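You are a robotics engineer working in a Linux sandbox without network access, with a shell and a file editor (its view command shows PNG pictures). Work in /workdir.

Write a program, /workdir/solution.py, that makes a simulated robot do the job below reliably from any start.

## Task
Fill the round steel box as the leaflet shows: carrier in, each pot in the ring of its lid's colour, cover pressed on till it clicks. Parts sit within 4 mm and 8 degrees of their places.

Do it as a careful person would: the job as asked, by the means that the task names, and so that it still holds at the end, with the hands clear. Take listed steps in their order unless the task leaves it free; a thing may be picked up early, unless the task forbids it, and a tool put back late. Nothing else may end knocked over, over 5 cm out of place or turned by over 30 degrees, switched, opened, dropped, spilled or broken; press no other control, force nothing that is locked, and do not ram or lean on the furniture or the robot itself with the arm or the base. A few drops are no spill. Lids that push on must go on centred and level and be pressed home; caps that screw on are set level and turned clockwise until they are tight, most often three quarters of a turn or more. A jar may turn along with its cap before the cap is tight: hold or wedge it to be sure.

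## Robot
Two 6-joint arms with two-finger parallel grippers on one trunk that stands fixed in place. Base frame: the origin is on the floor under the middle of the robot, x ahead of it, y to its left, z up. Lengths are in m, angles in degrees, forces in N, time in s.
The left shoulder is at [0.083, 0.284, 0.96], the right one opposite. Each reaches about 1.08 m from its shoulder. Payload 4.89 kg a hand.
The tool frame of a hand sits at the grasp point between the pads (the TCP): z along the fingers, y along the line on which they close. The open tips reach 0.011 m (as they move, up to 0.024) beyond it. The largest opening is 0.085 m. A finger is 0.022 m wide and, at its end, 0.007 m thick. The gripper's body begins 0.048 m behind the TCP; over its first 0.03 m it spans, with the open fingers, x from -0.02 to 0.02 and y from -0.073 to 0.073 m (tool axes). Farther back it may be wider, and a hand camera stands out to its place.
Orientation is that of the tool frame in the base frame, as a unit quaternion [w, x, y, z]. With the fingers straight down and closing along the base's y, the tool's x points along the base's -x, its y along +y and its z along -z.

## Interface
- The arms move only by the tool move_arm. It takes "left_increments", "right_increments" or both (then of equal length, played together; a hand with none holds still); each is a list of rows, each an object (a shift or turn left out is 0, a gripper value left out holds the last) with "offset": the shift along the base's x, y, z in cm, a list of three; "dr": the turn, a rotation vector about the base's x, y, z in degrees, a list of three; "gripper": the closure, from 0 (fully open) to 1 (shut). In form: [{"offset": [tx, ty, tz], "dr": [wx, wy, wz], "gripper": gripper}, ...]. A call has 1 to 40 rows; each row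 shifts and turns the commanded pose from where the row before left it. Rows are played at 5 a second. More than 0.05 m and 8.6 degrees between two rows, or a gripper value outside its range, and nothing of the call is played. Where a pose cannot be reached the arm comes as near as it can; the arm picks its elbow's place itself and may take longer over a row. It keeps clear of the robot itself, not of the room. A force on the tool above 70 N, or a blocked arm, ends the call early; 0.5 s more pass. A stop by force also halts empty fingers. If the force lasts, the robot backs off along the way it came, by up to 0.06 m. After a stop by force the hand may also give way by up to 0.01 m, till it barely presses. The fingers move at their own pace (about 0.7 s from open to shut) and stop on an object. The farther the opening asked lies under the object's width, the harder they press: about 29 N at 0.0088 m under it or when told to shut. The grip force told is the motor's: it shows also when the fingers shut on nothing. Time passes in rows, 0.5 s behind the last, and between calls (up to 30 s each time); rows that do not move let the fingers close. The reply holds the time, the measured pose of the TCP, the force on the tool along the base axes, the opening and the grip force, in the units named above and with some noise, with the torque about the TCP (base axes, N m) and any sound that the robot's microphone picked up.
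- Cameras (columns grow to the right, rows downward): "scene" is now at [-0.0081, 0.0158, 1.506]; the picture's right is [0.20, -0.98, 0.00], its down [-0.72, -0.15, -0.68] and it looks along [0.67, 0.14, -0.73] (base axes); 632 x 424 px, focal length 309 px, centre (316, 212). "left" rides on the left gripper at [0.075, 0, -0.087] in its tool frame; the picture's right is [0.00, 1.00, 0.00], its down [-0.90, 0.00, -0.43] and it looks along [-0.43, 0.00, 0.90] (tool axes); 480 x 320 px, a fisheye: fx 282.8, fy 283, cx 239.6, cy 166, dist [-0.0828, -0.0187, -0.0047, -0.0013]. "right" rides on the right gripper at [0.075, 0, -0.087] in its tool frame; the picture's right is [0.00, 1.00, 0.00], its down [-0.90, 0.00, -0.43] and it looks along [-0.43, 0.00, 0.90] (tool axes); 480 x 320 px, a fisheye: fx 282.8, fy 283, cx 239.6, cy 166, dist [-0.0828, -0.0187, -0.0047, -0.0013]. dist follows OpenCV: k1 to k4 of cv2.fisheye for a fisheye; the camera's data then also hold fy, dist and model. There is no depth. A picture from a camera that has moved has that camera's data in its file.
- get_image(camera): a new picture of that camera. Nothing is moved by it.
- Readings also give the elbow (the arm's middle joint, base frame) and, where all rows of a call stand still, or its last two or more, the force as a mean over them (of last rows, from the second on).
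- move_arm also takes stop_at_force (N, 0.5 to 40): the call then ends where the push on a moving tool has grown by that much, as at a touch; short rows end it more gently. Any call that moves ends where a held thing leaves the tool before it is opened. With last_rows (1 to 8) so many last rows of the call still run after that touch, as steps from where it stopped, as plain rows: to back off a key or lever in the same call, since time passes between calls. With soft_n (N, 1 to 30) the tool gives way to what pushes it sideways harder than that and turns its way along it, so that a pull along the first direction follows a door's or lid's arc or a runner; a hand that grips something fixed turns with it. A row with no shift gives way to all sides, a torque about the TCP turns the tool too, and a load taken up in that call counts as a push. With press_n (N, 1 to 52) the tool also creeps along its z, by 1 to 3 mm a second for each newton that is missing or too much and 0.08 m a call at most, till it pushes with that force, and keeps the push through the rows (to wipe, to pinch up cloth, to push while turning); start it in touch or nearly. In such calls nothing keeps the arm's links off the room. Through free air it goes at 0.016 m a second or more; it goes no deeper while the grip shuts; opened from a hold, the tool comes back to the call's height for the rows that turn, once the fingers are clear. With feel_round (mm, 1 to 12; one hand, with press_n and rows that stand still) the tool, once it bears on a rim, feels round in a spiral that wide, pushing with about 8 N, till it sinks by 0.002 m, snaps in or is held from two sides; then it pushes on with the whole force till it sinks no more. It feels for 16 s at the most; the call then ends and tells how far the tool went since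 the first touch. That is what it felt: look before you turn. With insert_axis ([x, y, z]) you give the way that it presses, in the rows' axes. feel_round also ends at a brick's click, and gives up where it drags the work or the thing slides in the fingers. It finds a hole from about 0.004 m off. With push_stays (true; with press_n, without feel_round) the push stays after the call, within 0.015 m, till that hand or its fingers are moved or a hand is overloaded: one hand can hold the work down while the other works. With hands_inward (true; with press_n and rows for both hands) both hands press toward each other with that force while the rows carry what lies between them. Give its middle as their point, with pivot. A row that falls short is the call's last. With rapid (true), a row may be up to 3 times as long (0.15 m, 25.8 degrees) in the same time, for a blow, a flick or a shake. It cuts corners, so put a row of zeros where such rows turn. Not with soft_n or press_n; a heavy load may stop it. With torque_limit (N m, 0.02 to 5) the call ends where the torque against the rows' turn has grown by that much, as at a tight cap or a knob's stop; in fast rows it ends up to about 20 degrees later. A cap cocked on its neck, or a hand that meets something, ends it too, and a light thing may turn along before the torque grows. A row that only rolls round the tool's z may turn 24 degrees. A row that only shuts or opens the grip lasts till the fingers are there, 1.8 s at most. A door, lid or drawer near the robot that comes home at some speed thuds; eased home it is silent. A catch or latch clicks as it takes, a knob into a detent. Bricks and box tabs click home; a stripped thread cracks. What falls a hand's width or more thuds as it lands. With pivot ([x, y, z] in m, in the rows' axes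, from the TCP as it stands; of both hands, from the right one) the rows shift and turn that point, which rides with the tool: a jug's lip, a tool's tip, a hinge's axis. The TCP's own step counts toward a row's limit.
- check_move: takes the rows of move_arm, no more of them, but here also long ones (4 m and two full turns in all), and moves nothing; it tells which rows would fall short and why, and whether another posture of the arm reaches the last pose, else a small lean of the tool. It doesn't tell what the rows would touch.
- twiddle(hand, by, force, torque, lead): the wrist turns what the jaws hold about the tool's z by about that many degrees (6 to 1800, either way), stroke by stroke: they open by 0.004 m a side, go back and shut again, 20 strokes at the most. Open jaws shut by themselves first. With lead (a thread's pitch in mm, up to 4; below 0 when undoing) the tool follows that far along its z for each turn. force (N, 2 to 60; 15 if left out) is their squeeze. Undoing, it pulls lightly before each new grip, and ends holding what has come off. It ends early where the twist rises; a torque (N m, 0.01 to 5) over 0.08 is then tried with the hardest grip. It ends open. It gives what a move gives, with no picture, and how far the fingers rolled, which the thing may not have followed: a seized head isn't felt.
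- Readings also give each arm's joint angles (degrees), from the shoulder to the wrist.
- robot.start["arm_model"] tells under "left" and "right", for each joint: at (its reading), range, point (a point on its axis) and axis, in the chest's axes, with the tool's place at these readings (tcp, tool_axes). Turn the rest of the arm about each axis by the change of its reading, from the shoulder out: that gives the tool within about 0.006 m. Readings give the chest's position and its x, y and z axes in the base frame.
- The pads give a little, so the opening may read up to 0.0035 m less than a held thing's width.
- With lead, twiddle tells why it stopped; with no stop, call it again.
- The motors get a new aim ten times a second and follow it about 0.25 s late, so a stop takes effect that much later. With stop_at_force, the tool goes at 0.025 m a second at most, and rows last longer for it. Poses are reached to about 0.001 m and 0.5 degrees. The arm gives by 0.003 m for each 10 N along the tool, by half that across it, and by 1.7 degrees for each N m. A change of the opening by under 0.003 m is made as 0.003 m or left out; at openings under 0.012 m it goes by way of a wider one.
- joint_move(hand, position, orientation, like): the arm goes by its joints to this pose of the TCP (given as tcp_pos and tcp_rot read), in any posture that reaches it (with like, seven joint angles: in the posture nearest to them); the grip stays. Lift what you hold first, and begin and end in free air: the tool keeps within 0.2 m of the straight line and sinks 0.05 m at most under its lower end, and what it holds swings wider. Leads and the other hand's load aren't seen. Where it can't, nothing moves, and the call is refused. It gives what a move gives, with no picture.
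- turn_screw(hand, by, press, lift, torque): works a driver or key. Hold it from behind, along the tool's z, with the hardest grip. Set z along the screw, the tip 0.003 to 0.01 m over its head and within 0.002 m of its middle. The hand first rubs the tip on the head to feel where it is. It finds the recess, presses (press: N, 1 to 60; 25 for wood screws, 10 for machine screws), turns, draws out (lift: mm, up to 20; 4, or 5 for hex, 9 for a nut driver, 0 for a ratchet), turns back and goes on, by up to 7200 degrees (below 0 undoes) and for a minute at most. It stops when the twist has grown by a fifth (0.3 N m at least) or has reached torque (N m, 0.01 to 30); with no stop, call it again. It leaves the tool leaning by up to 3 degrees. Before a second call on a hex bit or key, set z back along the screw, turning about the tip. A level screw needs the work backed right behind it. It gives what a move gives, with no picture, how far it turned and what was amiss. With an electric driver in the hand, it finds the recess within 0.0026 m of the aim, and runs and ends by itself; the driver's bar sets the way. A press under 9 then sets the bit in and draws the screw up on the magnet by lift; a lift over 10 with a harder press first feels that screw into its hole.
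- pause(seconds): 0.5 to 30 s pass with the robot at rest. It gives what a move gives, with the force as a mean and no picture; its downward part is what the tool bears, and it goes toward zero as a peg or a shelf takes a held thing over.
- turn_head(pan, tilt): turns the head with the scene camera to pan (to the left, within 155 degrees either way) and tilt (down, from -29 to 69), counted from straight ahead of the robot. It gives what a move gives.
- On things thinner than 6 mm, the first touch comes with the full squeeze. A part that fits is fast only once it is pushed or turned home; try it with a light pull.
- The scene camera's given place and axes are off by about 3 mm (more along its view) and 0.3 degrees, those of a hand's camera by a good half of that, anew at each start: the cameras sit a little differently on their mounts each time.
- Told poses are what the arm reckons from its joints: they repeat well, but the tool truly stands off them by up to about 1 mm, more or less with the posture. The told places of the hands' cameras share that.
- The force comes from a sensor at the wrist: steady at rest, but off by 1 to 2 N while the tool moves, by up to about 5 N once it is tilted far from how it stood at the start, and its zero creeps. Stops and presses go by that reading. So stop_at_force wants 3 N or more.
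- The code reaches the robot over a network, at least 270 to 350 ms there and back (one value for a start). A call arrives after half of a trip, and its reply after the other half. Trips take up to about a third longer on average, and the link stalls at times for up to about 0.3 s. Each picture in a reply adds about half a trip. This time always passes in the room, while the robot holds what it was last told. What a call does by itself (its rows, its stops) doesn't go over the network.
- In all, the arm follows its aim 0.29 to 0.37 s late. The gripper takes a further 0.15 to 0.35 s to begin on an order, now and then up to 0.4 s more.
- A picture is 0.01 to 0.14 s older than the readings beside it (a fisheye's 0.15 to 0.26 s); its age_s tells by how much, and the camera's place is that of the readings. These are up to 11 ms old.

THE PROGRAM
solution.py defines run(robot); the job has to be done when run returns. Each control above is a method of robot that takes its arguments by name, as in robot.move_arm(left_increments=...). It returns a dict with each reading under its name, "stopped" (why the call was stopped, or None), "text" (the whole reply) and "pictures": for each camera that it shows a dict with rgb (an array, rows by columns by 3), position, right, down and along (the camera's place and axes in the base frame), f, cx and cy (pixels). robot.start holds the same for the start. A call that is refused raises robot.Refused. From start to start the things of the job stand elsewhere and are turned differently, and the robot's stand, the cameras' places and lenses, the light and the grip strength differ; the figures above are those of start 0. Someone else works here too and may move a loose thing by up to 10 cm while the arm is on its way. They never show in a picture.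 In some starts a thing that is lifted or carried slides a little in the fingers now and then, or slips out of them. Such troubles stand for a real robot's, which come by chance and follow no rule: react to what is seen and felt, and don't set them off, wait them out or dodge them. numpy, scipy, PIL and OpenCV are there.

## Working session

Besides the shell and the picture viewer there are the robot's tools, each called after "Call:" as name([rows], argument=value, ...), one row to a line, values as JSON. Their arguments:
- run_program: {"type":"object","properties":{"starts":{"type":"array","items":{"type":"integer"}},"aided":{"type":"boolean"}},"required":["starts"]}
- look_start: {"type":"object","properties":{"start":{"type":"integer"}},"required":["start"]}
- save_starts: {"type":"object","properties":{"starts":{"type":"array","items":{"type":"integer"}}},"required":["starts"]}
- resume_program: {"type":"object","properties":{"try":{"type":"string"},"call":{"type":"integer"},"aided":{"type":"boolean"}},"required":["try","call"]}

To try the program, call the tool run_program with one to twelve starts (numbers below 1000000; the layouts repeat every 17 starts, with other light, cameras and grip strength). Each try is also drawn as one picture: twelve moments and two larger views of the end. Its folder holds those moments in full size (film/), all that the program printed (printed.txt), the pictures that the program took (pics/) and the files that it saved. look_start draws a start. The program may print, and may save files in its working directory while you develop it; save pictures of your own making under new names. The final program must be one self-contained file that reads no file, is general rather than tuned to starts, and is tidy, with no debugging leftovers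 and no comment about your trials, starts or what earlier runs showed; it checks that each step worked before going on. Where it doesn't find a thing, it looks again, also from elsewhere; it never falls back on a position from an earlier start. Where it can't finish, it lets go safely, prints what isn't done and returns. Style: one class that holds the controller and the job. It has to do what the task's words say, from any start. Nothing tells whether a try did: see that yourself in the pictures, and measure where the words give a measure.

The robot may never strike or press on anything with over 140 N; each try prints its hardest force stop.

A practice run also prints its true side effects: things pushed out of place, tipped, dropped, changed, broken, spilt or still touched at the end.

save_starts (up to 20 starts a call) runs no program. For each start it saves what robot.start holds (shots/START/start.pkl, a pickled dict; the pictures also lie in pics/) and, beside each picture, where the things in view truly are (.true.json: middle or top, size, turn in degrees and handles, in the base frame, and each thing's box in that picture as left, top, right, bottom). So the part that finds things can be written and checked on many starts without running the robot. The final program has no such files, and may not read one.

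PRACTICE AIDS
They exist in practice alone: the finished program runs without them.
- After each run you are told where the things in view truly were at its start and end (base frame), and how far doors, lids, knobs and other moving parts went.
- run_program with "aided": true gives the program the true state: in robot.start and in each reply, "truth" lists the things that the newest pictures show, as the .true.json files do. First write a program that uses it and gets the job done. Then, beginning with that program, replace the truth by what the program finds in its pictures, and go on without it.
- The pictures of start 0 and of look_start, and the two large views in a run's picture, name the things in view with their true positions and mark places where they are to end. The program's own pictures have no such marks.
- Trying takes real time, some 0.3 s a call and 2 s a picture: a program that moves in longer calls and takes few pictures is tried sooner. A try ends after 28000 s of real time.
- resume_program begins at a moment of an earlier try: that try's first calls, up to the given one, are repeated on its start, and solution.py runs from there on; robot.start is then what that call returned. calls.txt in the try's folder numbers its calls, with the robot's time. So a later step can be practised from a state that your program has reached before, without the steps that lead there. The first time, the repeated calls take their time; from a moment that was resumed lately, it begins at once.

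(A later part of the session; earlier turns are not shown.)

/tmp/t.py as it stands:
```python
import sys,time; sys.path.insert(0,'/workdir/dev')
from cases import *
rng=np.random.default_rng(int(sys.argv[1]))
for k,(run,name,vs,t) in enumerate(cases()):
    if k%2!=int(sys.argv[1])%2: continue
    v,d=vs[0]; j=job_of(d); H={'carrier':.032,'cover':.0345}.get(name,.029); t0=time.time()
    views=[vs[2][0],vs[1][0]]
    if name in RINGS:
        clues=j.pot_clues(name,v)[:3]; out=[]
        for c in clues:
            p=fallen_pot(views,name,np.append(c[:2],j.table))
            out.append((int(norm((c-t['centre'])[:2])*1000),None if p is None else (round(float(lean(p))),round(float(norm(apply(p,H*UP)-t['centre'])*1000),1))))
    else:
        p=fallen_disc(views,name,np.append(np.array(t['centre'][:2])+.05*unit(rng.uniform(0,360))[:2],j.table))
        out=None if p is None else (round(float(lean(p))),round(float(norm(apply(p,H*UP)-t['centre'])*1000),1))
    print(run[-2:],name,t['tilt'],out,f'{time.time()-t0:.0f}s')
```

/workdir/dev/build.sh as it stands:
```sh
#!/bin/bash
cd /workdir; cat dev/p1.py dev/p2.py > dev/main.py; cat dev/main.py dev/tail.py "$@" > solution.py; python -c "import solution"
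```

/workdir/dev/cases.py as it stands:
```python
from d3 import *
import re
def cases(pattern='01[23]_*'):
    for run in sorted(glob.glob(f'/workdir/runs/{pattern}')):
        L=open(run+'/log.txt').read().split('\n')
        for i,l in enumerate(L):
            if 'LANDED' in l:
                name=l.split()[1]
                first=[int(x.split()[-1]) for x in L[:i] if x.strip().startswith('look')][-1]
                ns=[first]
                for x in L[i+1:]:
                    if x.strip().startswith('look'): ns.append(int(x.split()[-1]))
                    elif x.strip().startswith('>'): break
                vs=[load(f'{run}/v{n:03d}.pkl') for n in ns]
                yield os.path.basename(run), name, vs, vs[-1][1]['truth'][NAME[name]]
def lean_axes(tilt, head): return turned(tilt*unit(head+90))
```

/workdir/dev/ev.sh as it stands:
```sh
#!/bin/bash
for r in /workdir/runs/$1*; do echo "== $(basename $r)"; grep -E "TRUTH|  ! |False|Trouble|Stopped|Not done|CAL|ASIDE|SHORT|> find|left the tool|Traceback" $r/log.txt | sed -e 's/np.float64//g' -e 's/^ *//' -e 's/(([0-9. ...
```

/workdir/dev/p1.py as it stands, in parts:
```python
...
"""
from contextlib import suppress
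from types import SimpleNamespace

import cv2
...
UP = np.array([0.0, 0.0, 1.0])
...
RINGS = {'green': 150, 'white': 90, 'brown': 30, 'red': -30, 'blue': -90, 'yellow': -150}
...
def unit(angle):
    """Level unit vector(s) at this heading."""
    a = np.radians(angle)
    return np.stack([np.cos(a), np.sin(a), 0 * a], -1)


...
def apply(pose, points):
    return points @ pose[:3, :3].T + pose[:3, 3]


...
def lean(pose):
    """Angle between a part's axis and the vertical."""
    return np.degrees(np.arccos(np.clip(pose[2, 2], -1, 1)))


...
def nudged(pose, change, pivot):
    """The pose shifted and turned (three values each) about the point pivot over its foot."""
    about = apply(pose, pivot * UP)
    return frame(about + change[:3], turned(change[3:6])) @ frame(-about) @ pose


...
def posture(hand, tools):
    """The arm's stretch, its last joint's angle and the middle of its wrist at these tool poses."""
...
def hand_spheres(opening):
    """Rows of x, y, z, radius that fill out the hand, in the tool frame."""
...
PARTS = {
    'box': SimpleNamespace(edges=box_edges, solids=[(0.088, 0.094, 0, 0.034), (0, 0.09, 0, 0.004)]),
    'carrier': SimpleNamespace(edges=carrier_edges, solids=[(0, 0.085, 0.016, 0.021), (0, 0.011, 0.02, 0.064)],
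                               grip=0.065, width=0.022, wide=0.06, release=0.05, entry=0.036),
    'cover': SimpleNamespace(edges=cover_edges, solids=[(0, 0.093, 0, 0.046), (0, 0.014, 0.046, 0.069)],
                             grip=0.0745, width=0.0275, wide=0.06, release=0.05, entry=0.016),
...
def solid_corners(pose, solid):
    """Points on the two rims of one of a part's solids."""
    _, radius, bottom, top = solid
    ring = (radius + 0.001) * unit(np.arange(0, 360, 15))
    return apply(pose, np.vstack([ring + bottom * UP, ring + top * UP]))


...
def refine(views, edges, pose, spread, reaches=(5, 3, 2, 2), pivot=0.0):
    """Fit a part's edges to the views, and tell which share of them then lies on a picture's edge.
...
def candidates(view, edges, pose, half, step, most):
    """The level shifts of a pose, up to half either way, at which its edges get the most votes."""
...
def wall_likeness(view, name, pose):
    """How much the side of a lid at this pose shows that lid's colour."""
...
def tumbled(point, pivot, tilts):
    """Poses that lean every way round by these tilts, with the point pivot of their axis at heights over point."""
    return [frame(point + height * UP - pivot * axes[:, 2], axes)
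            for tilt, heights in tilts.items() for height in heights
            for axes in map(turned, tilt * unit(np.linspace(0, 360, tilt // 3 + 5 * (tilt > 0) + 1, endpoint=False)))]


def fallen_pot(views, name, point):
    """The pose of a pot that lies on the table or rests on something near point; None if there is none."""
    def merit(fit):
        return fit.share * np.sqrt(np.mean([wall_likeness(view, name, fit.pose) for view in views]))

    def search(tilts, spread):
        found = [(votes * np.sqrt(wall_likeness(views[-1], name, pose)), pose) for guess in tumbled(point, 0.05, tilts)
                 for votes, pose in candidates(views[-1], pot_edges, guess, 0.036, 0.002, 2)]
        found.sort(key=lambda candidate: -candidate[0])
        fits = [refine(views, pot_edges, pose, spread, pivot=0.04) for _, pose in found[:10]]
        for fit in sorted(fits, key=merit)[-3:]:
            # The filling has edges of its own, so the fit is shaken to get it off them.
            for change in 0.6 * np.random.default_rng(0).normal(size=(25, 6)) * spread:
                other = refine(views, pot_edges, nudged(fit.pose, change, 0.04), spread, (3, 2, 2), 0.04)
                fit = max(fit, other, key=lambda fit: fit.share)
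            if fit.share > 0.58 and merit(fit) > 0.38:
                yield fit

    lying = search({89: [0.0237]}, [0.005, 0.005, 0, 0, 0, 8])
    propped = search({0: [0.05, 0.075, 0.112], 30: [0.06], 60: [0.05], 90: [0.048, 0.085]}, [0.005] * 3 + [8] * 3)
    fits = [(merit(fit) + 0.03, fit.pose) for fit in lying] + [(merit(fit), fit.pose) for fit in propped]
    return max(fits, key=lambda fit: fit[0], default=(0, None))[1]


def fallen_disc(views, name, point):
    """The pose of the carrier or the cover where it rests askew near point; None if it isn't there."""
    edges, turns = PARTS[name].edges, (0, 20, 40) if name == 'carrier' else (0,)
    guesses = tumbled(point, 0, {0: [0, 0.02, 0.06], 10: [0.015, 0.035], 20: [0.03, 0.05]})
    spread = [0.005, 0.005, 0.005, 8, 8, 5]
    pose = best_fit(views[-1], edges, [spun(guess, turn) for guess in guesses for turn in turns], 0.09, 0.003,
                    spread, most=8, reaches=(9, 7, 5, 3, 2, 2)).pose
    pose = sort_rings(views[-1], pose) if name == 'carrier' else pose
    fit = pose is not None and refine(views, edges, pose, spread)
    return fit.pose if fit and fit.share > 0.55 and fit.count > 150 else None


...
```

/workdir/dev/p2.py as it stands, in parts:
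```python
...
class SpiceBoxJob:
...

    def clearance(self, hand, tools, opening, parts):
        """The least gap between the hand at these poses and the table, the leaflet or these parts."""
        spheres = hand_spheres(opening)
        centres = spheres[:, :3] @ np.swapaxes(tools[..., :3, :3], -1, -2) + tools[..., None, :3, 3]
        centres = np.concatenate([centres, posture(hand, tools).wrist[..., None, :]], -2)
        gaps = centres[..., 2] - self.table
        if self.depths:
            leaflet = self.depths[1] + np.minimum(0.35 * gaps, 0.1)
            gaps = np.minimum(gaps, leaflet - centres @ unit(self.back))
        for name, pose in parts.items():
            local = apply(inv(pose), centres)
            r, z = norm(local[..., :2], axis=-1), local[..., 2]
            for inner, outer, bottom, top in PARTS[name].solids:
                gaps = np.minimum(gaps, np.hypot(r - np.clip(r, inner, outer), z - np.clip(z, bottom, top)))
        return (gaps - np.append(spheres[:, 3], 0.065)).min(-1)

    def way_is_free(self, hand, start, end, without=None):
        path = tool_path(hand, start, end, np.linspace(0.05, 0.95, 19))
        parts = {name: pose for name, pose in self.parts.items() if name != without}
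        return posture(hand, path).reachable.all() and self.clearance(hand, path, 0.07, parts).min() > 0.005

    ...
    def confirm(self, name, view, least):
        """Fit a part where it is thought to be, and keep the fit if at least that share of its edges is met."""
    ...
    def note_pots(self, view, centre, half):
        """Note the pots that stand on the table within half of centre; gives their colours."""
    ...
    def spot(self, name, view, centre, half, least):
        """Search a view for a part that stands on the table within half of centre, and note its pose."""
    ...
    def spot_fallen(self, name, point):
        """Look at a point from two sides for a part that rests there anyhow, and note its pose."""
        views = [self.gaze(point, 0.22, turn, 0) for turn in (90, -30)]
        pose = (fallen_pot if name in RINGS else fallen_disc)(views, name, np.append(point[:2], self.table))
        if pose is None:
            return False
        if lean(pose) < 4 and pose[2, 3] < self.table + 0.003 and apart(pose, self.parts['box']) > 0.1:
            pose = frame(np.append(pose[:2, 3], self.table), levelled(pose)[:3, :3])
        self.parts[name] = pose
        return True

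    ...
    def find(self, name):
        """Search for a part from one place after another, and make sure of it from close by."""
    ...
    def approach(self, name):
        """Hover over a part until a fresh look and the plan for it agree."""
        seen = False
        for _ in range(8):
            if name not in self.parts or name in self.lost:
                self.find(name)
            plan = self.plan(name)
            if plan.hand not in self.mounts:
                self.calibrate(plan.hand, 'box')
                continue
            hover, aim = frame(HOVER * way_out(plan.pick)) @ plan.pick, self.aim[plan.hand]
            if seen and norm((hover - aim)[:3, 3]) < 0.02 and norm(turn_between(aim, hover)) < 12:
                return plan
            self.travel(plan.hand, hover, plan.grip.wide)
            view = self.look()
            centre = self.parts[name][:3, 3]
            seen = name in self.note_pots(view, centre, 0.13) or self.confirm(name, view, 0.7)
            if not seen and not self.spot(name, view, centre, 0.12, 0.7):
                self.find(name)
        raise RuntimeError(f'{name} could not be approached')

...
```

Call:
run_program(starts=[37,38,39,40,41,42], aided=true)

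```text
start 37: the program ran to its end; ended at 348 s after 176 calls; force stops 0; side effects: none; picture: runs/014_start37/film.png
truly, at the start (base frame, m): round steel box middle [0.836, 0.215, 0.757], turned -50.0 degrees; pot carrier middle [0.679, 0.381, 0.772], turned -24.0 degrees; almond pot middle [0.745, -0.007, 0.769], turned -57.0 degrees; cashew pot middle [0.503, 0.26, 0.769], turned 96.0 degrees; pistachio pot middle [0.839, -0.057, 0.769], turned 47.0 degrees; turmeric pot middle [0.604, 0.202, 0.769], turned 91.0 degrees; cardamom pot middle [0.882, -0.111, 0.769], turned -51.0 degrees; saffron pot middle [0.677, 0.138, 0.769], turned -102.0 degrees; clear cover middle [0.978, 0.009, 0.774], turned -45.0 degrees; leaflet middle [0.991, 0.404, 0.873], turned -45.0 degrees
truly, at the end (base frame, m): round steel box middle [0.836, 0.215, 0.757], turned -50.0 degrees; pot carrier middle [0.837, 0.215, 0.776], turned -45.0 degrees; almond pot middle [0.892, 0.201, 0.773], turned -138.0 degrees; cashew pot middle [0.877, 0.255, 0.773], turned 72.0 degrees; pistachio pot middle [0.823, 0.27, 0.773], turned 26.0 degrees; turmeric pot middle [0.783, 0.229, 0.773], turned 102.0 degrees; cardamom pot middle [0.799, 0.175, 0.773], turned -20.0 degrees; saffron pot middle [0.852, 0.161, 0.773], turned -67.0 degrees; clear cover middle [0.836, 0.215, 0.802], turned -125.0 degrees
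truly, parts that move: red gift box left inner wall turns from 90 (shut) to 0 (open) degrees: 0 at the start, 0 to 0 on the way, 0 at the end; red gift box left wall top turns from 90 (shut) to 0 (open) degrees: 0 at the start, 0 to 0 on the way, 0 at the end; red gift box left front ear turns from 90 (shut) to 0 (open) degrees: -0 at the start, -0 to -0 on the way, -0 at the end; red gift box left outer wall turns from 90 (shut) to 0 (open) degrees: -0 at the start, -0 to -0 on the way, -0 at the end; red gift box left back ear turns from 90 (shut) to 0 (open) degrees: 0 at the start, 0 to 0 on the way, 0 at the end; red gift box front wall turns from 90 (shut) to 0 (open) degrees: 0 at the start, 0 to 0 on the way, 0 at the end; red gift box left lid wing turns from 90 (shut) to 0 (open) degrees: 0 at the start, 0 to 0 on the way, 0 at the end
The box is filled and its cover is on.

start 38: the program ran to its end; ended at 331 s after 175 calls; force stops 0; side effects: none; picture: runs/014_start38/film.png
truly, at the start (base frame, m): round steel box middle [0.645, 0.12, 0.757], turned -46.0 degrees; pot carrier middle [0.495, 0.285, 0.772], turned -19.0 degrees; almond pot middle [0.538, -0.053, 0.769], turned -41.0 degrees; cashew pot middle [0.314, 0.174, 0.769], turned -73.0 degrees; pistachio pot middle [0.617, -0.09, 0.769], turned -98.0 degrees; turmeric pot middle [0.428, 0.105, 0.769], turned 179.0 degrees; cardamom pot middle [0.685, -0.164, 0.769], turned 102.0 degrees; saffron pot middle [0.466, 0.002, 0.769], turned 9.0 degrees; clear cover middle [0.795, -0.033, 0.774], turned -41.0 degrees; leaflet middle [0.814, 0.299, 0.873], turned -45.0 degrees; red gift box left inner wall middle [0.871, -0.244, 0.741], turned to 0.0 degrees (shut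 90.0, open 0.0); red gift box left front ear middle [0.869, -0.368, 0.741], turned to -0.0 degrees (shut 90.0, open 0.0); red gift box left wall top middle [0.897, -0.27, 0.741], turned to 0.0 degrees (shut 90.0, open 0.0); red gift box left outer wall middle [0.923, -0.296, 0.741], turned to -0.0 degrees (shut 90.0, open 0.0); red gift box front wall middle [0.946, -0.447, 0.741], turned to 0.0 degrees (shut 90.0, open 0.0)
truly, at the end (base frame, m): round steel box middle [0.645, 0.12, 0.757], turned -46.0 degrees; pot carrier middle [0.645, 0.12, 0.776], turned -45.0 degrees; almond pot middle [0.699, 0.105, 0.773], turned -127.0 degrees; cashew pot middle [0.685, 0.159, 0.773], turned -93.0 degrees; pistachio pot middle [0.631, 0.173, 0.773], turned -58.0 degrees; turmeric pot middle [0.592, 0.135, 0.773], turned -167.0 degrees; cardamom pot middle [0.605, 0.08, 0.773], turned 77.0 degrees; saffron pot middle [0.659, 0.066, 0.773], turned 44.0 degrees; clear cover middle [0.645, 0.12, 0.802], turned -41.0 degrees
truly, parts that move: red gift box left inner wall turns from 90 (shut) to 0 (open) degrees: 0 at the start, 0 to 0 on the way, 0 at the end; red gift box left front ear turns from 90 (shut) to 0 (open) degrees: -0 at the start, -0 to -0 on the way, -0 at the end; red gift box left wall top turns from 90 (shut) to 0 (open) degrees: 0 at the start, 0 to 0 on the way, 0 at the end; red gift box left outer wall turns from 90 (shut) to 0 (open) degrees: -0 at the start, -0 to -0 on the way, -0 at the end; red gift box front wall turns from 90 (shut) to 0 (open) degrees: 0 at the start, 0 to 0 on the way, 0 at the end; red gift box left back ear turns from 90 (shut) to 0 (open) degrees: 0 at the start, 0 to 0 on the way, 0 at the end; red gift box left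 lid wing turns from 90 (shut) to 0 (open) degrees: 0 at the start, 0 to 0 on the way, 0 at the end
The box is filled and its cover is on.

start 39: the program ran to its end; ended at 410 s after 205 calls; force stops 0; side effects: none; picture: runs/014_start39/film.png
truly, at the start (base frame, m): round steel box middle [0.799, 0.2, 0.757], turned -45.0 degrees; pot carrier middle [0.612, 0.341, 0.772], turned -22.0 degrees; almond pot middle [0.849, -0.067, 0.769], turned 47.0 degrees; cashew pot middle [0.465, 0.248, 0.769], turned 72.0 degrees; pistachio pot middle [0.733, 0.036, 0.769], turned -89.0 degrees; turmeric pot middle [0.649, 0.124, 0.769], turned 40.0 degrees; cardamom pot middle [0.875, -0.155, 0.769], turned -30.0 degrees; saffron pot middle [0.752, -0.067, 0.769], turned -126.0 degrees; clear cover middle [0.94, 0.047, 0.774], turned -45.0 degrees
truly, at the end (base frame, m): round steel box middle [0.799, 0.2, 0.757], turned -45.0 degrees; pot carrier middle [0.8, 0.199, 0.776], turned -44.0 degrees; almond pot middle [0.854, 0.186, 0.773], turned -8.0 degrees; cashew pot middle [0.839, 0.24, 0.773], turned 47.0 degrees; pistachio pot middle [0.784, 0.253, 0.773], turned -53.0 degrees; turmeric pot middle [0.745, 0.213, 0.773], turned 51.0 degrees; cardamom pot middle [0.761, 0.159, 0.773], turned -50.0 degrees; saffron pot middle [0.814, 0.146, 0.773], turned -90.0 degrees; clear cover middle [0.799, 0.2, 0.802], turned 0.0 degrees
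truly, parts that move: red gift box left inner wall turns from 90 (shut) to 0 (open) degrees: 0 at the start, 0 to 0 on the way, 0 at the end; red gift box left wall top turns from 90 (shut) to 0 (open) degrees: 0 at the start, 0 to 0 on the way, 0 at the end; red gift box left outer wall turns from 90 (shut) to 0 (open) degrees: -0 at the start, -0 to -0 on the way, -0 at the end; red gift box left front ear turns from 90 (shut) to 0 (open) degrees: -0 at the start, -0 to -0 on the way, -0 at the end; red gift box left back ear turns from 90 (shut) to 0 (open) degrees: 0 at the start, 0 to 0 on the way, 0 at the end; red gift box left lid wing turns from 90 (shut) to 0 (open) degrees: 0 at the start, 0 to 0 on the way, 0 at the end; red gift box front wall turns from 90 (shut) to 0 (open) degrees: 0 at the start, 0 to 0 on the way, 0 at the end
The box is filled and its cover is on.

start 40: the program ran to its end; ended at 374 s after 185 calls; force stops 0; side effects: none; picture: runs/014_start40/film.png
truly, at the start (base frame, m): round steel box middle [0.696, 0.1, 0.757], turned -49.0 degrees; pot carrier middle [0.512, 0.235, 0.772], turned -25.0 degrees; almond pot middle [0.583, -0.076, 0.769], turned 29.0 degrees; cashew pot middle [0.388, 0.121, 0.769], turned -111.0 degrees; pistachio pot middle [0.704, -0.152, 0.769], turned -38.0 degrees; turmeric pot middle [0.448, 0.057, 0.769], turned -165.0 degrees; cardamom pot middle [0.74, -0.25, 0.769], turned -165.0 degrees; saffron pot middle [0.531, -0.022, 0.769], turned -46.0 degrees; clear cover middle [0.82, -0.074, 0.774], turned -45.0 degrees; leaflet middle [0.85, 0.263, 0.873], turned -45.0 degrees
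truly, at the end (base frame, m): round steel box middle [0.696, 0.1, 0.757], turned -49.0 degrees; pot carrier middle [0.697, 0.1, 0.776], turned -45.0 degrees; almond pot middle [0.751, 0.085, 0.773], turned -20.0 degrees; cashew pot middle [0.737, 0.139, 0.773], turned -135.0 degrees; pistachio pot middle [0.683, 0.154, 0.773], turned 2.0 degrees; turmeric pot middle [0.643, 0.115, 0.773], turned -151.0 degrees; cardamom pot middle [0.657, 0.061, 0.773], turned 175.0 degrees; saffron pot middle [0.712, 0.047, 0.773], turned -12.0 degrees; clear cover middle [0.696, 0.1, 0.802], turned -45.0 degrees
truly, parts that move: red gift box left inner wall turns from 90 (shut) to 0 (open) degrees: 0 at the start, 0 to 0 on the way, 0 at the end; red gift box left wall top turns from 90 (shut) to 0 (open) degrees: 0 at the start, 0 to 0 on the way, 0 at the end; red gift box left outer wall turns from 90 (shut) to 0 (open) degrees: -0 at the start, -0 to -0 on the way, -0 at the end; red gift box left front ear turns from 90 (shut) to 0 (open) degrees: -0 at the start, -0 to -0 on the way, -0 at the end; red gift box left back ear turns from 90 (shut) to 0 (open) degrees: 0 at the start, 0 to 0 on the way, 0 at the end; red gift box left lid wing turns from 90 (shut) to 0 (open) degrees: 0 at the start, 0 to 0 on the way, 0 at the end; red gift box front wall turns from 90 (shut) to 0 (open) degrees: 0 at the start, 0 to 0 on the way, 0 at the end
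The box is filled and its cover is on.

start 41: the program ran to its end; ended at 392 s after 191 calls; force stops 0; side effects: none; picture: runs/014_start41/film.png
truly, at the start (base frame, m): round steel box middle [0.858, 0.129, 0.757], turned -45.0 degrees; pot carrier middle [0.7, 0.255, 0.772], turned -140.0 degrees; almond pot middle [0.816, -0.117, 0.769], turned 18.0 degrees; cashew pot middle [0.542, 0.204, 0.769], turned 28.0 degrees; pistachio pot middle [0.564, 0.116, 0.769], turned 121.0 degrees; turmeric pot middle [0.736, 0.019, 0.769], turned -1.0 degrees; cardamom pot middle [0.635, 0.053, 0.769], turned -8.0 degrees; saffron pot middle [0.887, -0.184, 0.769], turned 34.0 degrees; clear cover middle [1.003, -0.028, 0.774], turned -38.0 degrees; leaflet middle [0.978, 0.329, 0.873], turned -42.0 degrees
truly, at the end (base frame, m): round steel box middle [0.858, 0.129, 0.757], turned -45.0 degrees; pot carrier middle [0.858, 0.129, 0.776], turned -45.0 degrees; almond pot middle [0.912, 0.114, 0.773], turned -36.0 degrees; cashew pot middle [0.898, 0.169, 0.773], turned 4.0 degrees; pistachio pot middle [0.843, 0.183, 0.773], turned 157.0 degrees; turmeric pot middle [0.804, 0.143, 0.773], turned 10.0 degrees; cardamom pot middle [0.819, 0.089, 0.773], turned -28.0 degrees; saffron pot middle [0.873, 0.075, 0.773], turned 49.0 degrees; clear cover middle [0.858, 0.129, 0.802], turned -107.0 degrees
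truly, parts that move: red gift box left inner wall turns from 90 (shut) to 0 (open) degrees: 0 at the start, 0 to 0 on the way, 0 at the end; red gift box left wall top turns from 90 (shut) to 0 (open) degrees: 0 at the start, 0 to 0 on the way, 0 at the end; red gift box left front ear turns from 90 (shut) to 0 (open) degrees: -0 at the start, -0 to -0 on the way, -0 at the end; red gift box left outer wall turns from 90 (shut) to 0 (open) degrees: -0 at the start, -0 to -0 on the way, -0 at the end; red gift box left back ear turns from 90 (shut) to 0 (open) degrees: 0 at the start, 0 to 0 on the way, 0 at the end; red gift box front wall turns from 90 (shut) to 0 (open) degrees: 0 at the start, 0 to 0 on the way, 0 at the end; red gift box left lid wing turns from 90 (shut) to 0 (open) degrees: 0 at the start, 0 to 0 on the way, 0 at the end
The box is filled and its cover is on.

start 42: the program ran to its end; ended at 345 s after 173 calls; force stops 0; side effects: none; picture: runs/014_start42/film.png
truly, at the start (base frame, m): round steel box middle [0.787, 0.2, 0.757], turned -45.0 degrees; pot carrier middle [0.623, 0.351, 0.772], turned -25.0 degrees; almond pot middle [0.882, -0.146, 0.769], turned 35.0 degrees; cashew pot middle [0.474, 0.264, 0.769], turned -163.0 degrees; pistachio pot middle [0.699, -0.005, 0.769], turned 124.0 degrees; turmeric pot middle [0.618, 0.123, 0.769], turned -69.0 degrees; cardamom pot middle [0.818, -0.103, 0.769], turned -100.0 degrees; saffron pot middle [0.751, -0.053, 0.769], turned -34.0 degrees; clear cover middle [0.935, 0.047, 0.774], turned -47.0 degrees
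truly, at the end (base frame, m): round steel box middle [0.787, 0.2, 0.757], turned -45.0 degrees; pot carrier middle [0.787, 0.2, 0.776], turned -45.0 degrees; almond pot middle [0.842, 0.186, 0.773], turned 40.0 degrees; cashew pot middle [0.827, 0.239, 0.773], turned 172.0 degrees; pistachio pot middle [0.773, 0.254, 0.773], turned 125.0 degrees; turmeric pot middle [0.733, 0.214, 0.773], turned -60.0 degrees; cardamom pot middle [0.749, 0.16, 0.773], turned -95.0 degrees; saffron pot middle [0.802, 0.146, 0.773], turned -5.0 degrees; clear cover middle [0.787, 0.2, 0.802], turned -7.0 degrees
truly, parts that move: red gift box left inner wall turns from 90 (shut) to 0 (open) degrees: 0 at the start, 0 to 0 on the way, 0 at the end; red gift box left wall top turns from 90 (shut) to 0 (open) degrees: 0 at the start, 0 to 0 on the way, 0 at the end; red gift box left outer wall turns from 90 (shut) to 0 (open) degrees: -0 at the start, -0 to -0 on the way, -0 at the end; red gift box left front ear turns from 90 (shut) to 0 (open) degrees: -0 at the start, -0 to -0 on the way, -0 at the end; red gift box left back ear turns from 90 (shut) to 0 (open) degrees: 0 at the start, 0 to 0 on the way, 0 at the end; red gift box front wall turns from 90 (shut) to 0 (open) degrees: 0 at the start, 0 to 0 on the way, 0 at the end; red gift box left lid wing turns from 90 (shut) to 0 (open) degrees: 0 at the start, 0 to 0 on the way, 0 at the end
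The box is filled and its cover is on.
```

```bash
cd /workdir; dev/ev.sh 014
```

```text
== 014_start37
CAL [0.8959 1.0422 1.2725] 0.7404 [(0.98, 1143)] err [-0.8 -0.2  0.4] lean 0.0/0 45.5 
confirm cover False [(0.12, 228)] err [14.3 14.8  0.9] lean 0.0/0 0.0s
== 014_start38
CAL [-0.5086 -0.4127 -0.3917] 0.7406 [(0.98, 1143)] err [-0.   0.1  0.6] lean 0.0/0 45.0 
confirm cover False [(0.18, 252)] err [-10.5  -0.8   1.1] lean 0.0/0 0.0s
== 014_start39
spot cover False [(0.5, 195), (0.42, 194), (0.41, 196)]  0.5s
CAL [-0.7141  1.2242  3.4265] 0.7402 [(0.97, 1143)] err [-0.9 -0.3  0.2] lean 0.0/0 45.5 
CAL [ 0.7937 -0.6041 -1.3261] 0.7402 [(0.85, 403)] err [-0.8 -0.2  0.2] lean 0.0/0 45.5 
> find cover
spot cover False [(0.27, 44), (0.27, 74), (0.19, 80)]  0.2s
spot_fallen cover False [(0.21, 136), (0.26, 137), (0.18, 297)]  1.8s
confirm cover False [(0.66, 227)] err [-0.7  0.7  0.7] lean 0.0/0 0.0s
spot cover False [(0.66, 227), (0.18, 149), (0.19, 193)] err [-0.7  0.7  0.7] lean 0.0/0 0.1s
> find cover
== 014_start40
CAL [-0.7156 -0.4352 -1.546 ] 0.7402 [(0.98, 1144)] err [-0.7  0.3  0.2] lean 0.0/0 45.0 
CAL [ 1.6577 -1.0151  3.1366] 0.7402 [(0.96, 487)] err [-0.2  0.8  0.2] lean 0.0/0 45.0 
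confirm cover False [(0.27, 259)] err [5.9 3.9 0.7] lean 0.0/0 0.0s
== 014_start41
CAL [-1.3006 -0.7544 -0.6794] 0.7399 [(0.99, 1143)] err [-0.2 -0.2 -0.1] lean 0.0/0 45.5 
CAL [-0.4371  2.1036 -1.7035] 0.7399 [(0.92, 477)] err [-0.1  0.2 -0.1] lean 0.0/0 45.5 
confirm cover False [(0.17, 171)] err [4.3 9.8 0.4] lean 0.0/0 0.0s
== 014_start42
CAL [0.1484 1.0559 0.5003] 0.7401 [(0.99, 1142)] err [-0.3  0.1  0.1] lean 0.0/0 45.5 
```

View /workdir/runs/014_start39/film.png

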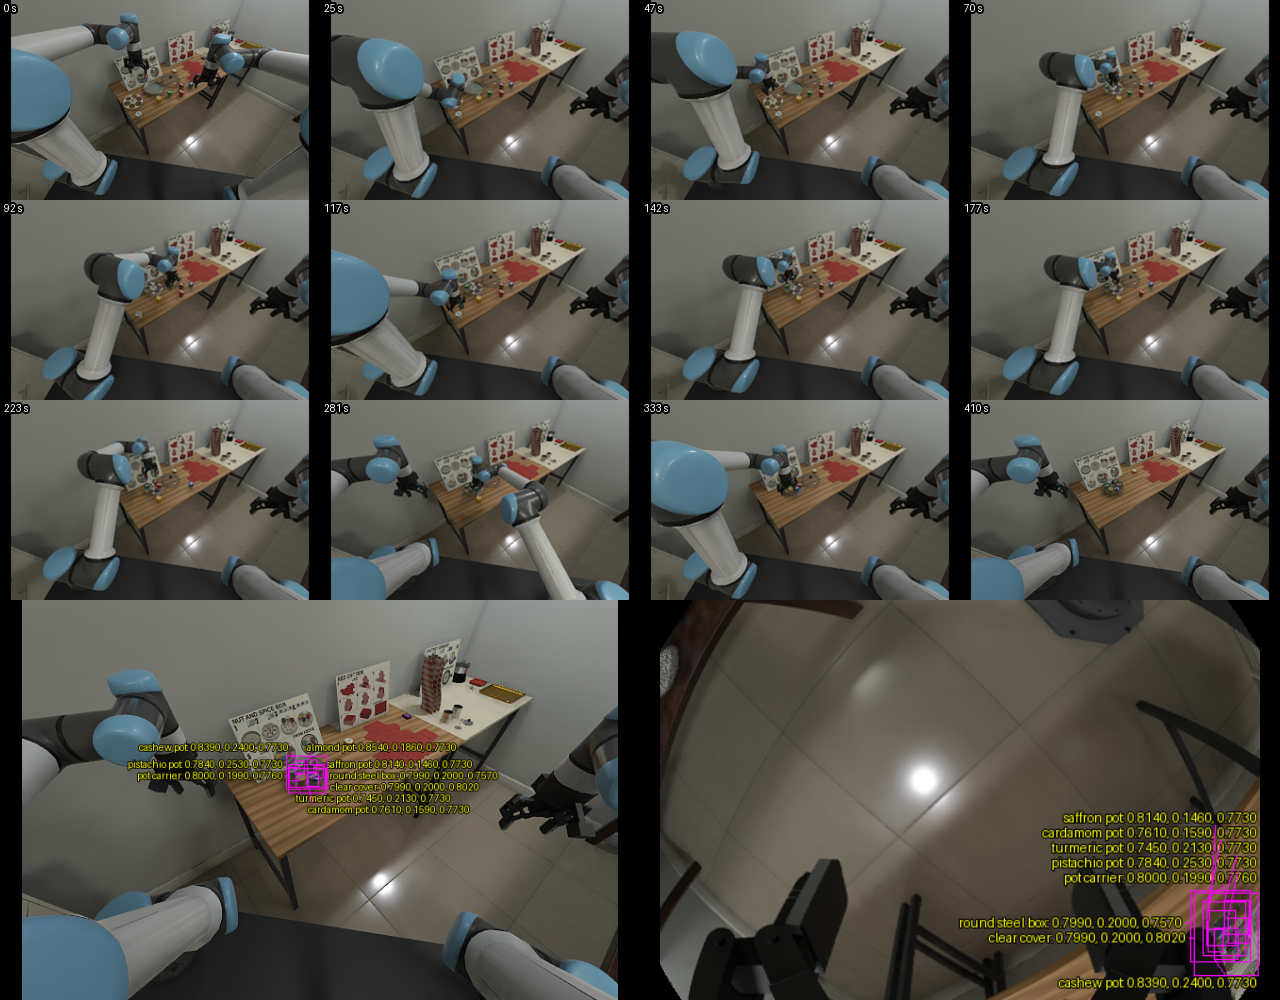

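```bash
cd /workdir; grep -hE "^ *(confirm|spot) cover" runs/01[1-4]*/log.txt | sed -e 's/^ *//' | awk '{print}' | cut -c1-150 | grep -v "^confirm cover True \[(0.[89]" | sort | head -120; echo; grep -n -A45 "> fit_part cover" runs/014_start39/log.txt | cut -c1-170 | head -70
```

```text
confirm cover False [(0.12, 137)] err [ 4.3 -5.4  0.7] lean 0.0/0 0.0s
confirm cover False [(0.12, 228)] err [14.3 14.8  0.9] lean 0.0/0 0.0s
confirm cover False [(0.14, 229)] err [-7.8  2.8  0.9] lean 0.0/0 0.0s
confirm cover False [(0.16, 254)] err [2.8 9.5 1. ] lean 0.0/0 0.0s
confirm cover False [(0.17, 171)] err [4.3 9.8 0.4] lean 0.0/0 0.0s
confirm cover False [(0.18, 252)] err [-10.5  -0.8   1.1] lean 0.0/0 0.0s
confirm cover False [(0.19, 227)] err [-9.6 -3.7  1.1] lean 0.0/0 0.0s
confirm cover False [(0.27, 259)] err [5.9 3.9 0.7] lean 0.0/0 0.0s
confirm cover False [(0.48, 249)] err [-6.2 -4.3  0.7] lean 0.0/0 0.0s
confirm cover False [(0.66, 227)] err [-0.7  0.7  0.7] lean 0.0/0 0.0s
confirm cover True [(0.53, 257)] err [ 0.4 -0.9  0.9] lean 0.3/0 0.0s
confirm cover True [(0.54, 225)] err [-0.7  0.7  1.1] lean 0.0/0 0.0s
confirm cover True [(0.54, 255)] err [-0.5  0.7  1.7] lean 0.1/0 0.0s
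confirm cover True [(0.55, 271)] err [-0.1 -0.3  0.7] lean 0.2/0 0.0s
confirm cover True [(0.56, 207)] err [-0.7  0.6  0.7] lean 0.0/0 0.0s
confirm cover True [(0.57, 205)] err [-0.9 -0.5  1.1] lean 0.0/0 0.0s
confirm cover True [(0.58, 272)] err [0.3 0.2 1.1] lean 0.1/0 0.0s
confirm cover True [(0.59, 272)] err [-0.3 -0.1  0.7] lean 0.3/0 0.0s
confirm cover True [(0.59, 273)] err [0.1 0.4 1.9] lean 0.2/0 0.0s
confirm cover True [(0.59, 274)] err [-0.2  0.   1.4] lean 0.4/0 0.0s
confirm cover True [(0.59, 274)] err [-0.2  0.7  1. ] lean 0.3/0 0.0s
confirm cover True [(0.6, 270)] err [-0.7  0.3  1.5] lean 0.1/0 0.0s
confirm cover True [(0.6, 273)] err [0.  0.9 2. ] lean 0.2/0 0.0s
confirm cover True [(0.6, 276)] err [0.  0.3 1.1] lean 0.3/0 0.0s
confirm cover True [(0.61, 226)] err [-0.2 -1.2  1. ] lean 0.0/0 0.0s
confirm cover True [(0.61, 270)] err [-0.4  0.6  0.9] lean 0.2/0 0.0s
confirm cover True [(0.62, 206)] err [-0.5 -0.   0.9] lean 0.0/0 0.0s
confirm cover True [(0.63, 270)] err [-0.  -0.2  0.6] lean 0.1/0 0.0s
confirm cover True [(0.64, 204)] err [-0.2 -0.8  0.6] lean 0.0/0 0.0s
confirm cover True [(0.64, 276)] err [0.1 0.2 2.1] lean 0.2/0 0.0s
confirm cover True [(0.67, 206)] err [-0.9  0.2  1.5] lean 0.0/0 0.0s
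confirm cover True [(0.67, 226)] err [-0.7 -0.2  0.7] lean 0.0/0 0.0s
confirm cover True [(0.68, 224)] err [-0.5  0.2  0.2] lean 0.0/0 0.0s
confirm cover True [(0.68, 227)] err [-1.   0.7  0.7] lean 0.0/0 0.0s
confirm cover True [(0.72, 226)] err [-0.9  0.6  0.7] lean 0.0/0 0.0s
confirm cover True [(0.73, 186)] err [ 0.1 -0.5  1.6] lean 0.0/0 0.0s
confirm cover True [(0.78, 226)] err [0.2 0.6 0.7] lean 0.0/0 0.0s
spot cover False [(0.27, 44), (0.27, 74), (0.19, 80)]  0.2s
spot cover False [(0.5, 195), (0.42, 194), (0.41, 196)]  0.5s
spot cover False [(0.66, 227), (0.18, 149), (0.19, 193)] err [-0.7  0.7  0.7] lean 0.0/0 0.1s
spot cover True [(0.58, 195), (0.37, 194), (0.28, 194)] err [-7.8  2.8  0.5] lean 0.0/0 0.4s
spot cover True [(0.58, 195), (0.43, 194), (0.38, 196)] err [2.5 3.9 0.5] lean 0.0/0 0.4s
spot cover True [(0.59, 195), (0.28, 196), (0.31, 196)] err [-6.4  0.3  0.5] lean 0.0/0 0.4s
spot cover True [(0.59, 195), (0.46, 193), (0.43, 193)] err [-2.9  4.5  0.5] lean 0.0/0 0.4s
spot cover True [(0.59, 196), (0.34, 196), (0.37, 194)] err [-7.   0.3  0.5] lean 0.0/0 0.4s
spot cover True [(0.61, 193), (0.22, 195), (0.39, 195)] err [14.3 14.8  0.5] lean 0.0/0 0.4s
spot cover True [(0.61, 193), (0.33, 195), (0.38, 195)] err [-2.7  8.2  0.5] lean 0.0/0 0.3s
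spot cover True [(0.61, 195), (0.34, 196), (0.38, 193)] err [2.  3.2 0.5] lean 0.0/0 0.4s
spot cover True [(0.61, 195), (0.4, 193), (0.35, 195)] err [16.1  9.8  0.5] lean 0.0/0 0.4s
spot cover True [(0.62, 195), (0.35, 195), (0.35, 195)] err [-5.   1.8  0.5] lean 0.0/0 0.3s
spot cover True [(0.62, 195), (0.37, 198), (0.33, 196)] err [-6.6  0.7  0.5] lean 0.0/0 0.4s
spot cover True [(0.64, 195), (0.33, 194), (0.4, 194)] err [-3.1 11.   0.5] lean 0.0/0 0.3s
spot cover True [(0.64, 195), (0.34, 195), (0.35, 195)] err [-5.2  1.7  0.5] lean 0.0/0 0.5s
spot cover True [(0.64, 195), (0.38, 194), (0.39, 194)] err [1.2 1.7 0.5] lean 0.0/0 0.3s
spot cover True [(0.64, 196), (0.3, 197), (0.46, 196)] err [-1.5  1.8  0.5] lean 0.0/0 0.5s
spot cover True [(0.65, 195), (0.37, 198), (0.35, 196)] err [3.4 4.1 0.5] lean 0.0/0 0.4s
spot cover True [(0.65, 195), (0.38, 195), (0.35, 193)] err [-4.4  3.6  0.5] lean 0.0/0 0.4s
spot cover True [(0.65, 195), (0.38, 198), (0.35, 196)] err [3.3 4.1 0.5] lean 0.0/0 0.3s
spot cover True [(0.65, 195), (0.47, 94), (0.31, 193)] err [4.5 2.2 0.5] lean 0.0/0 0.4s
spot cover True [(0.66, 195), (0.35, 196), (0.34, 196)] err [-9.6 -3.7  0.5] lean 0.0/0 0.4s
spot cover True [(0.67, 196), (0.33, 198), (0.29, 193)] err [-1.  -0.9  0.5] lean 0.0/0 0.3s
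spot cover True [(0.68, 197), (0.31, 197), (0.31, 196)] err [3.9 2.6 0.5] lean 0.0/0 0.5s
spot cover True [(0.68, 197), (0.38, 197), (0.39, 197)] err [-10.5  -0.8   0.5] lean 0.0/0 0.5s
spot cover True [(0.69, 195), (0.31, 198), (0.34, 195)] err [-6.2 -4.3  0.5] lean 0.0/0 0.5s
spot cover True [(0.7, 193), (0.35, 195), (0.36, 195)] err [-1.1  3.   0.5] lean 0.0/0 0.4s
spot cover True [(0.7, 195), (0.43, 194), (0.37, 195)] err [4.3 9.8 0.5] lean 0.0/0 0.4s
spot cover True [(0.7, 196), (0.38, 195), (0.36, 195)] err [-0.6  2.6  0.5] lean 0.0/0 0.4s
spot cover True [(0.71, 194), (0.36, 195), (0.44, 194)] err [ 1.5 -3.9  0.5] lean 0.0/0 0.4s
spot cover True [(0.71, 195), (0.35, 196), (0.32, 196)] err [-1.4 -4.8  0.5] lean 0.0/0 0.4s
spot cover True [(0.71, 195), (0.39, 197), (0.36, 194)] err [ -3.3 -10.1   0.5] lean 0.0/0 0.5s
spot cover True [(0.72, 195), (0.32, 198), (0.32, 194)] err [6.2 6.4 0.5] lean 0.0/0 0.4s
spot cover True [(0.72, 195), (0.42, 196), (0.31, 195)] err [-7.8  1.9  0.5] lean 0.0/0 0.4s
spot cover True [(0.72, 196), (0.33, 196), (0.29, 196)] err [5.9 3.9 0.5] lean 0.0/0 0.5s
spot cover True [(0.73, 211), (0.29, 176), (0.23, 109)] err [-0.5  0.2  0.7] lean 0.0/0 0.2s
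spot cover True [(0.75, 194), (0.44, 194), (0.36, 90)] err [ 4.3 -5.4  0.5] lean 0.0/0 0.4s
spot cover True [(0.75, 195), (0.39, 197), (0.3, 192)] err [2.8 9.5 0.5] lean 0.0/0 0.4s
spot cover True [(0.77, 216), (0.24, 207), (0.25, 144)] err [-1.8  0.1  0.7] lean 0.0/0 0.2s
spot cover True [(0.81, 245), (0.2, 178), (0.18, 215)] err [-0.  -0.5  0.7] lean 0.0/0 0.1s
spot cover True [(0.81, 259), (0.28, 194), (0.18, 182)] err [ 0.  -0.9  1. ] lean 0.0/0 0.1s
spot cover True [(0.83, 247), (0.25, 176), (0.24, 194)] err [-0.3  0.6  1.1] lean 0.0/0 0.1s
spot cover True [(0.84, 222), (0.15, 183), (0.17, 216)] err [-0.7 -0.3  1.1] lean 0.0/0 0.1s
spot cover True [(0.84, 259), (0.19, 204), (0.15, 238)] err [-0.7  0.8  0.7] lean 0.0/0 0.1s
spot cover True [(0.86, 133), (0.18, 65), (0.66, 36)] err [-1.9 -0.1  0.7] lean 0.0/0 0.2s
spot cover True [(0.89, 272)] err [0.1 0.5 0.7] lean 0.0/0 0.0s
spot cover True [(0.93, 231)] err [-0.6 -0.1  0.9] lean 0.0/0 0.1s
spot cover True [(0.93, 275)] err [-0.7  0.7  0.7] lean 0.0/0 0.0s
spot cover True [(0.96, 235)] err [0.  0.7 0.9] lean 0.0/0 0.1s
spot cover True [(0.96, 274)] err [-0.4  0.8  0.7] lean 0.0/0 0.0s
spot cover True [(0.98, 127)] err [0.3 0.3 0.7] lean 0.0/0 0.1s
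spot cover True [(0.98, 185)] err [-0.2 -0.1  0.4] lean 0.0/0 0.1s

326: > fit_part cover
327-   > approach cover
328-     > find cover
329-       332.9 l 9  [0.5505, 0.1757, 0.95] F [-0.2, -0.2, 0.4] w 0.0851   
330-       look 56
331-       spot cover False [(0.27, 44), (0.27, 74), (0.19, 80)]  0.2s
332-         337.3 l 14  [0.5829, 0.18, 0.8913] F [-0.2, 0.2, 0.8] w 0.0851   
333-         look 57
334-         342.5 l 18  [0.551, 0.1895, 0.8916] F [0.4, 0.1, 0.7] w 0.0851   
335-         look 58
336-       spot_fallen cover False [(0.21, 136), (0.26, 137), (0.18, 297)]  1.8s
337-       347.9 l 11  [0.7783, -0.0487, 0.9493] F [-0.4, 0.4, 0.5] w 0.0851   
338-       look 59
339-       spot cover True [(0.86, 133), (0.18, 65), (0.66, 36)] err [-1.9 -0.1  0.7] lean 0.0/0 0.2s
340-       351.6 l 10  [0.9337, 0.0662, 0.8761] F [-0.6, -0.2, 0.4] w 0.0851   
341-       look 60
342-       spot cover True [(0.93, 275)] err [-0.7  0.7  0.7] lean 0.0/0 0.0s
343-     plan cover left [ 0 15  0] [45 15  0]  0.06 0.2s
344-     355.6 l 11  [0.7963, 0.148, 0.9625] F [0.0, -0.1, 0.8] w 0.0851   
345-     358.0 l 7  [0.9358, 0.0485, 0.8845] F [0.4, 0.4, -0.1] w 0.0604   
346-     look 61
347-     note_pots []   0.2s
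348-     confirm cover False [(0.66, 227)] err [-0.7  0.7  0.7] lean 0.0/0 0.0s
349-     spot cover False [(0.66, 227), (0.18, 149), (0.19, 193)] err [-0.7  0.7  0.7] lean 0.0/0 0.1s
350-     > find cover
351-       360.8 l 5  [0.8523, 0.0055, 0.9278] F [0.7, 0.2, 0.5] w 0.0851   
352-       look 62
353-       spot cover True [(0.77, 216), (0.24, 207), (0.25, 144)] err [-1.8  0.1  0.7] lean 0.0/0 0.2s
354-       363.7 l 6  [0.7646, 0.1318, 0.9797] F [0.4, 0.1, 0.1] w 0.0851   
355-       366.5 l 9  [0.9336, 0.0661, 0.8771] F [-1.0, -0.1, 0.5] w 0.0851   
356-       look 63
357-       spot cover True [(0.96, 274)] err [-0.4  0.8  0.7] lean 0.0/0 0.0s
358-     plan cover left [ 0 15  0] [45 15  0]  0.06 0.2s
359-     370.4 l 11  [0.7962, 0.1486, 0.9634] F [-0.1, 0.4, 1.0] w 0.0851   
360-     372.8 l 7  [0.9367, 0.0482, 0.884] F [0.5, 0.1, 0.5] w 0.0604   
361-     look 64
362-     note_pots []   0.2s
363-     confirm cover True [(0.72, 226)] err [-0.9  0.6  0.7] lean 0.0/0 0.0s
364-     plan cover left [ 0 15  0] [45 15  0]  0.06 0.2s
365-   > take cover
366-     375.3 l 2  [0.936, 0.0479, 0.8498] F [0.5, 0.2, -0.1] w 0.0604   
367-     378.2 l 10 5 [0.9364, 0.0476, 0.8152] F [0.4, 0.5, 0.2] w 0.0604   
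368-     look 65
369-     confirm cover True [(0.56, 207)] err [-0.7  0.6  0.7] lean 0.0/0 0.0s
370-     380.5 l 1  [0.9364, 0.0476, 0.8154] F [0.7, 0.5, 0.6] w 0.0279   
371-     look 66
```

```bash
cd /workdir; python - <<'E'
import re
p1=open('dev/p1.py').read(); p2=open('dev/p2.py').read()
old=p1[p1.index('def fallen_pot('):p1.index('def fallen_disc(')]
new='''def fallen_pot(views, name, point, can_rest):
    """The pose of a pot near point, on its side or propped up as can_rest allows; None if there is none."""
    def merit(fit):
        return fit.share * np.sqrt(np.mean([wall_likeness(view, name, fit.pose) for view in views]))

    def search(tilts, spread):
        found = [(votes * np.sqrt(wall_likeness(views[-1], name, pose)), pose) for guess in tumbled(point, 0.05, tilts)
                 for votes, pose in candidates(views[-1], pot_edges, guess, 0.036, 0.002, 2) if can_rest(pose, 0.015)]
        found.sort(key=lambda candidate: -candidate[0])
        fits = [refine(views, pot_edges, pose, spread, pivot=0.04) for _, pose in found[:10]]
        for fit in sorted(fits, key=merit)[-3:]:
            # The filling has edges of its own, so the fit is shaken to get it off them.
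            for change in 0.6 * np.random.default_rng(0).normal(size=(25, 6)) * spread:
                other = refine(views, pot_edges, nudged(fit.pose, change, 0.04), spread, (3, 2, 2), 0.04)
                fit = max(fit, other, key=lambda fit: fit.share)
            if fit.share > 0.58 and merit(fit) > 0.38 and can_rest(fit.pose, 0.005):
                yield fit

    on_table = [*search({89: [0.0237]}, [0.005, 0.005, 0, 0, 0, 8]), *search({0: [0.05]}, [0.005, 0.005, 0, 0, 0, 0])]
    propped = search({0: [0.05, 0.075, 0.112], 30: [0.06], 60: [0.05], 90: [0.048, 0.085]}, [0.005] * 3 + [8] * 3)
    fits = [(merit(fit) + 0.03, fit.pose) for fit in on_table] + [(merit(fit), fit.pose) for fit in propped]
    return max(fits, key=lambda fit: fit[0], default=(0, None))[1]


'''
p1=p1.replace(old,new)
old=p2[p2.index('    def clearance('):p2.index('    def way_is_free(')]
new='''    def gaps(self, points, parts):
        """How far points are from the leaflet and from these parts."""
        leaflet = self.depths[1] + np.minimum(0.35 * (points[..., 2] - self.table), 0.1) if self.depths else np.inf
        gaps = leaflet - points @ unit(self.back)
        for name, pose in parts.items():
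            local = apply(inv(pose), points)
            r, z = norm(local[..., :2], axis=-1), local[..., 2]
            for inner, outer, bottom, top in PARTS[name].solids:
                gaps = np.minimum(gaps, np.hypot(r - np.clip(r, inner, outer), z - np.clip(z, bottom, top)))
        return gaps

    def clearance(self, hand, tools, opening, parts):
        """The least gap between the hand at these poses and the table, the leaflet or these parts."""
        spheres = hand_spheres(opening)
        centres = spheres[:, :3] @ np.swapaxes(tools[..., :3, :3], -1, -2) + tools[..., None, :3, 3]
        centres = np.concatenate([centres, posture(hand, tools).wrist[..., None, :]], -2)
        gaps = np.minimum(self.gaps(centres, parts), centres[..., 2] - self.table)
        return (gaps - np.append(spheres[:, 3], 0.065)).min(-1)

    def can_rest(self, name, pose, slack):
        """Whether a pot could be at this pose: inside nothing else, and on the table or against something."""
        core = apply(pose, np.outer([0.022, 0.036], UP))
        others = {other: at for other, at in self.parts.items() if other != name and other not in self.lost}
        solid = {other: at for other, at in others.items() if other != 'carrier'}
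        over_table = solid_corners(pose, PARTS[name].solids[0])[:, 2].min() - self.table
        steady = over_table < slack and min(lean(pose), abs(lean(pose) - 90)) < 5
        return (min(self.gaps(core, solid).min() - 0.022, over_table) > -slack
                and (steady or self.gaps(core, others).min() < 0.033 + slack))

'''
p2=p2.replace(old,new)
p2=p2.replace('''        pose = (fallen_pot if name in RINGS else fallen_disc)(views, name, np.append(point[:2], self.table))
''','''        point = np.append(point[:2], self.table)
        pose = (fallen_pot(views, name, point, partial(self.can_rest, name)) if name in RINGS
                else fallen_disc(views, name, point))
''')
p1=p1.replace('from contextlib import suppress\n','from contextlib import suppress\nfrom functools import partial\n')
p2=p2.replace('''            seen = name in self.note_pots(view, centre, 0.13) or self.confirm(name, view, 0.7)
            if not seen and not self.spot(name, view, centre, 0.12, 0.7):
                self.find(name)
''','''            seen = (name in self.note_pots(view, centre, 0.13) or self.confirm(name, view, 0.7)
                    or self.spot(name, view, centre, 0.12, 0.55))
            if not seen:
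                self.find(name)
''')
open('dev/p1.py','w').write(p1); open('dev/p2.py','w').write(p2)
E
dev/build.sh; sed -i 's/p=fallen_pot(views,name,np.append(c\[:2\],j.table))/p=fallen_pot(views,name,np.append(c[:2],j.table),lambda p,s:j.can_rest(name,p,s))/' /tmp/t.py; cp /tmp/t.py dev/t_fallen.py; (python dev/t_fallen.py 0 > /tmp/o0 2>&1 &  python dev/t_fallen.py 1 > /tmp/o1 2>&1; wait); cat /tmp/o0 /tmp/o1
```

```text
17 white 0 [(146, None), (162, None), (12, (0, 0.8))] 18s
18 white 89 [(10, (89, 0.9)), (176, (61, 182.0)), (145, None)] 18s
21 green 0 [(9, (0, 1.1)), (41, (21, 7.1)), (248, None)] 16s
23 green 0 [(3, (39, 13.4)), (184, None), (140, None)] 18s
24 white 89 [(406, None), (319, (89, 271.5)), (337, None)] 12s
26 green 89 [(17, (89, 0.9)), (175, None), (194, None)] 17s
19 cover 21 (22, 1.0) 2s
29 carrier 9 (9, 0.8) 3s
32 cover 13 (14, 0.5) 2s
34 cover 13 (14, 1.1) 2s
36 carrier 8 (8, 1.2) 3s
17 brown 0 [(13, (1, 0.4)), (94, None), (340, None)] 19s
20 green 89 [(17, (89, 0.6)), (227, None), (276, None)] 15s
22 green 89 [(6, None), (227, None), (172, None)] 17s
23 brown 89 [(13, (89, 1.0)), (233, None), (183, None)] 17s
25 green 89 [(17, (89, 1.1)), (36, (89, 1.1)), (112, None)] 19s
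27 green 67 [(15, (65, 5.3)), (40, None), (182, None)] 17s
28 carrier 7 (7, 1.2) 3s
30 carrier 7 (7, 0.9) 3s
33 cover 21 (21, 2.1) 2s
35 carrier 0 (0, 1.3) 3s
```

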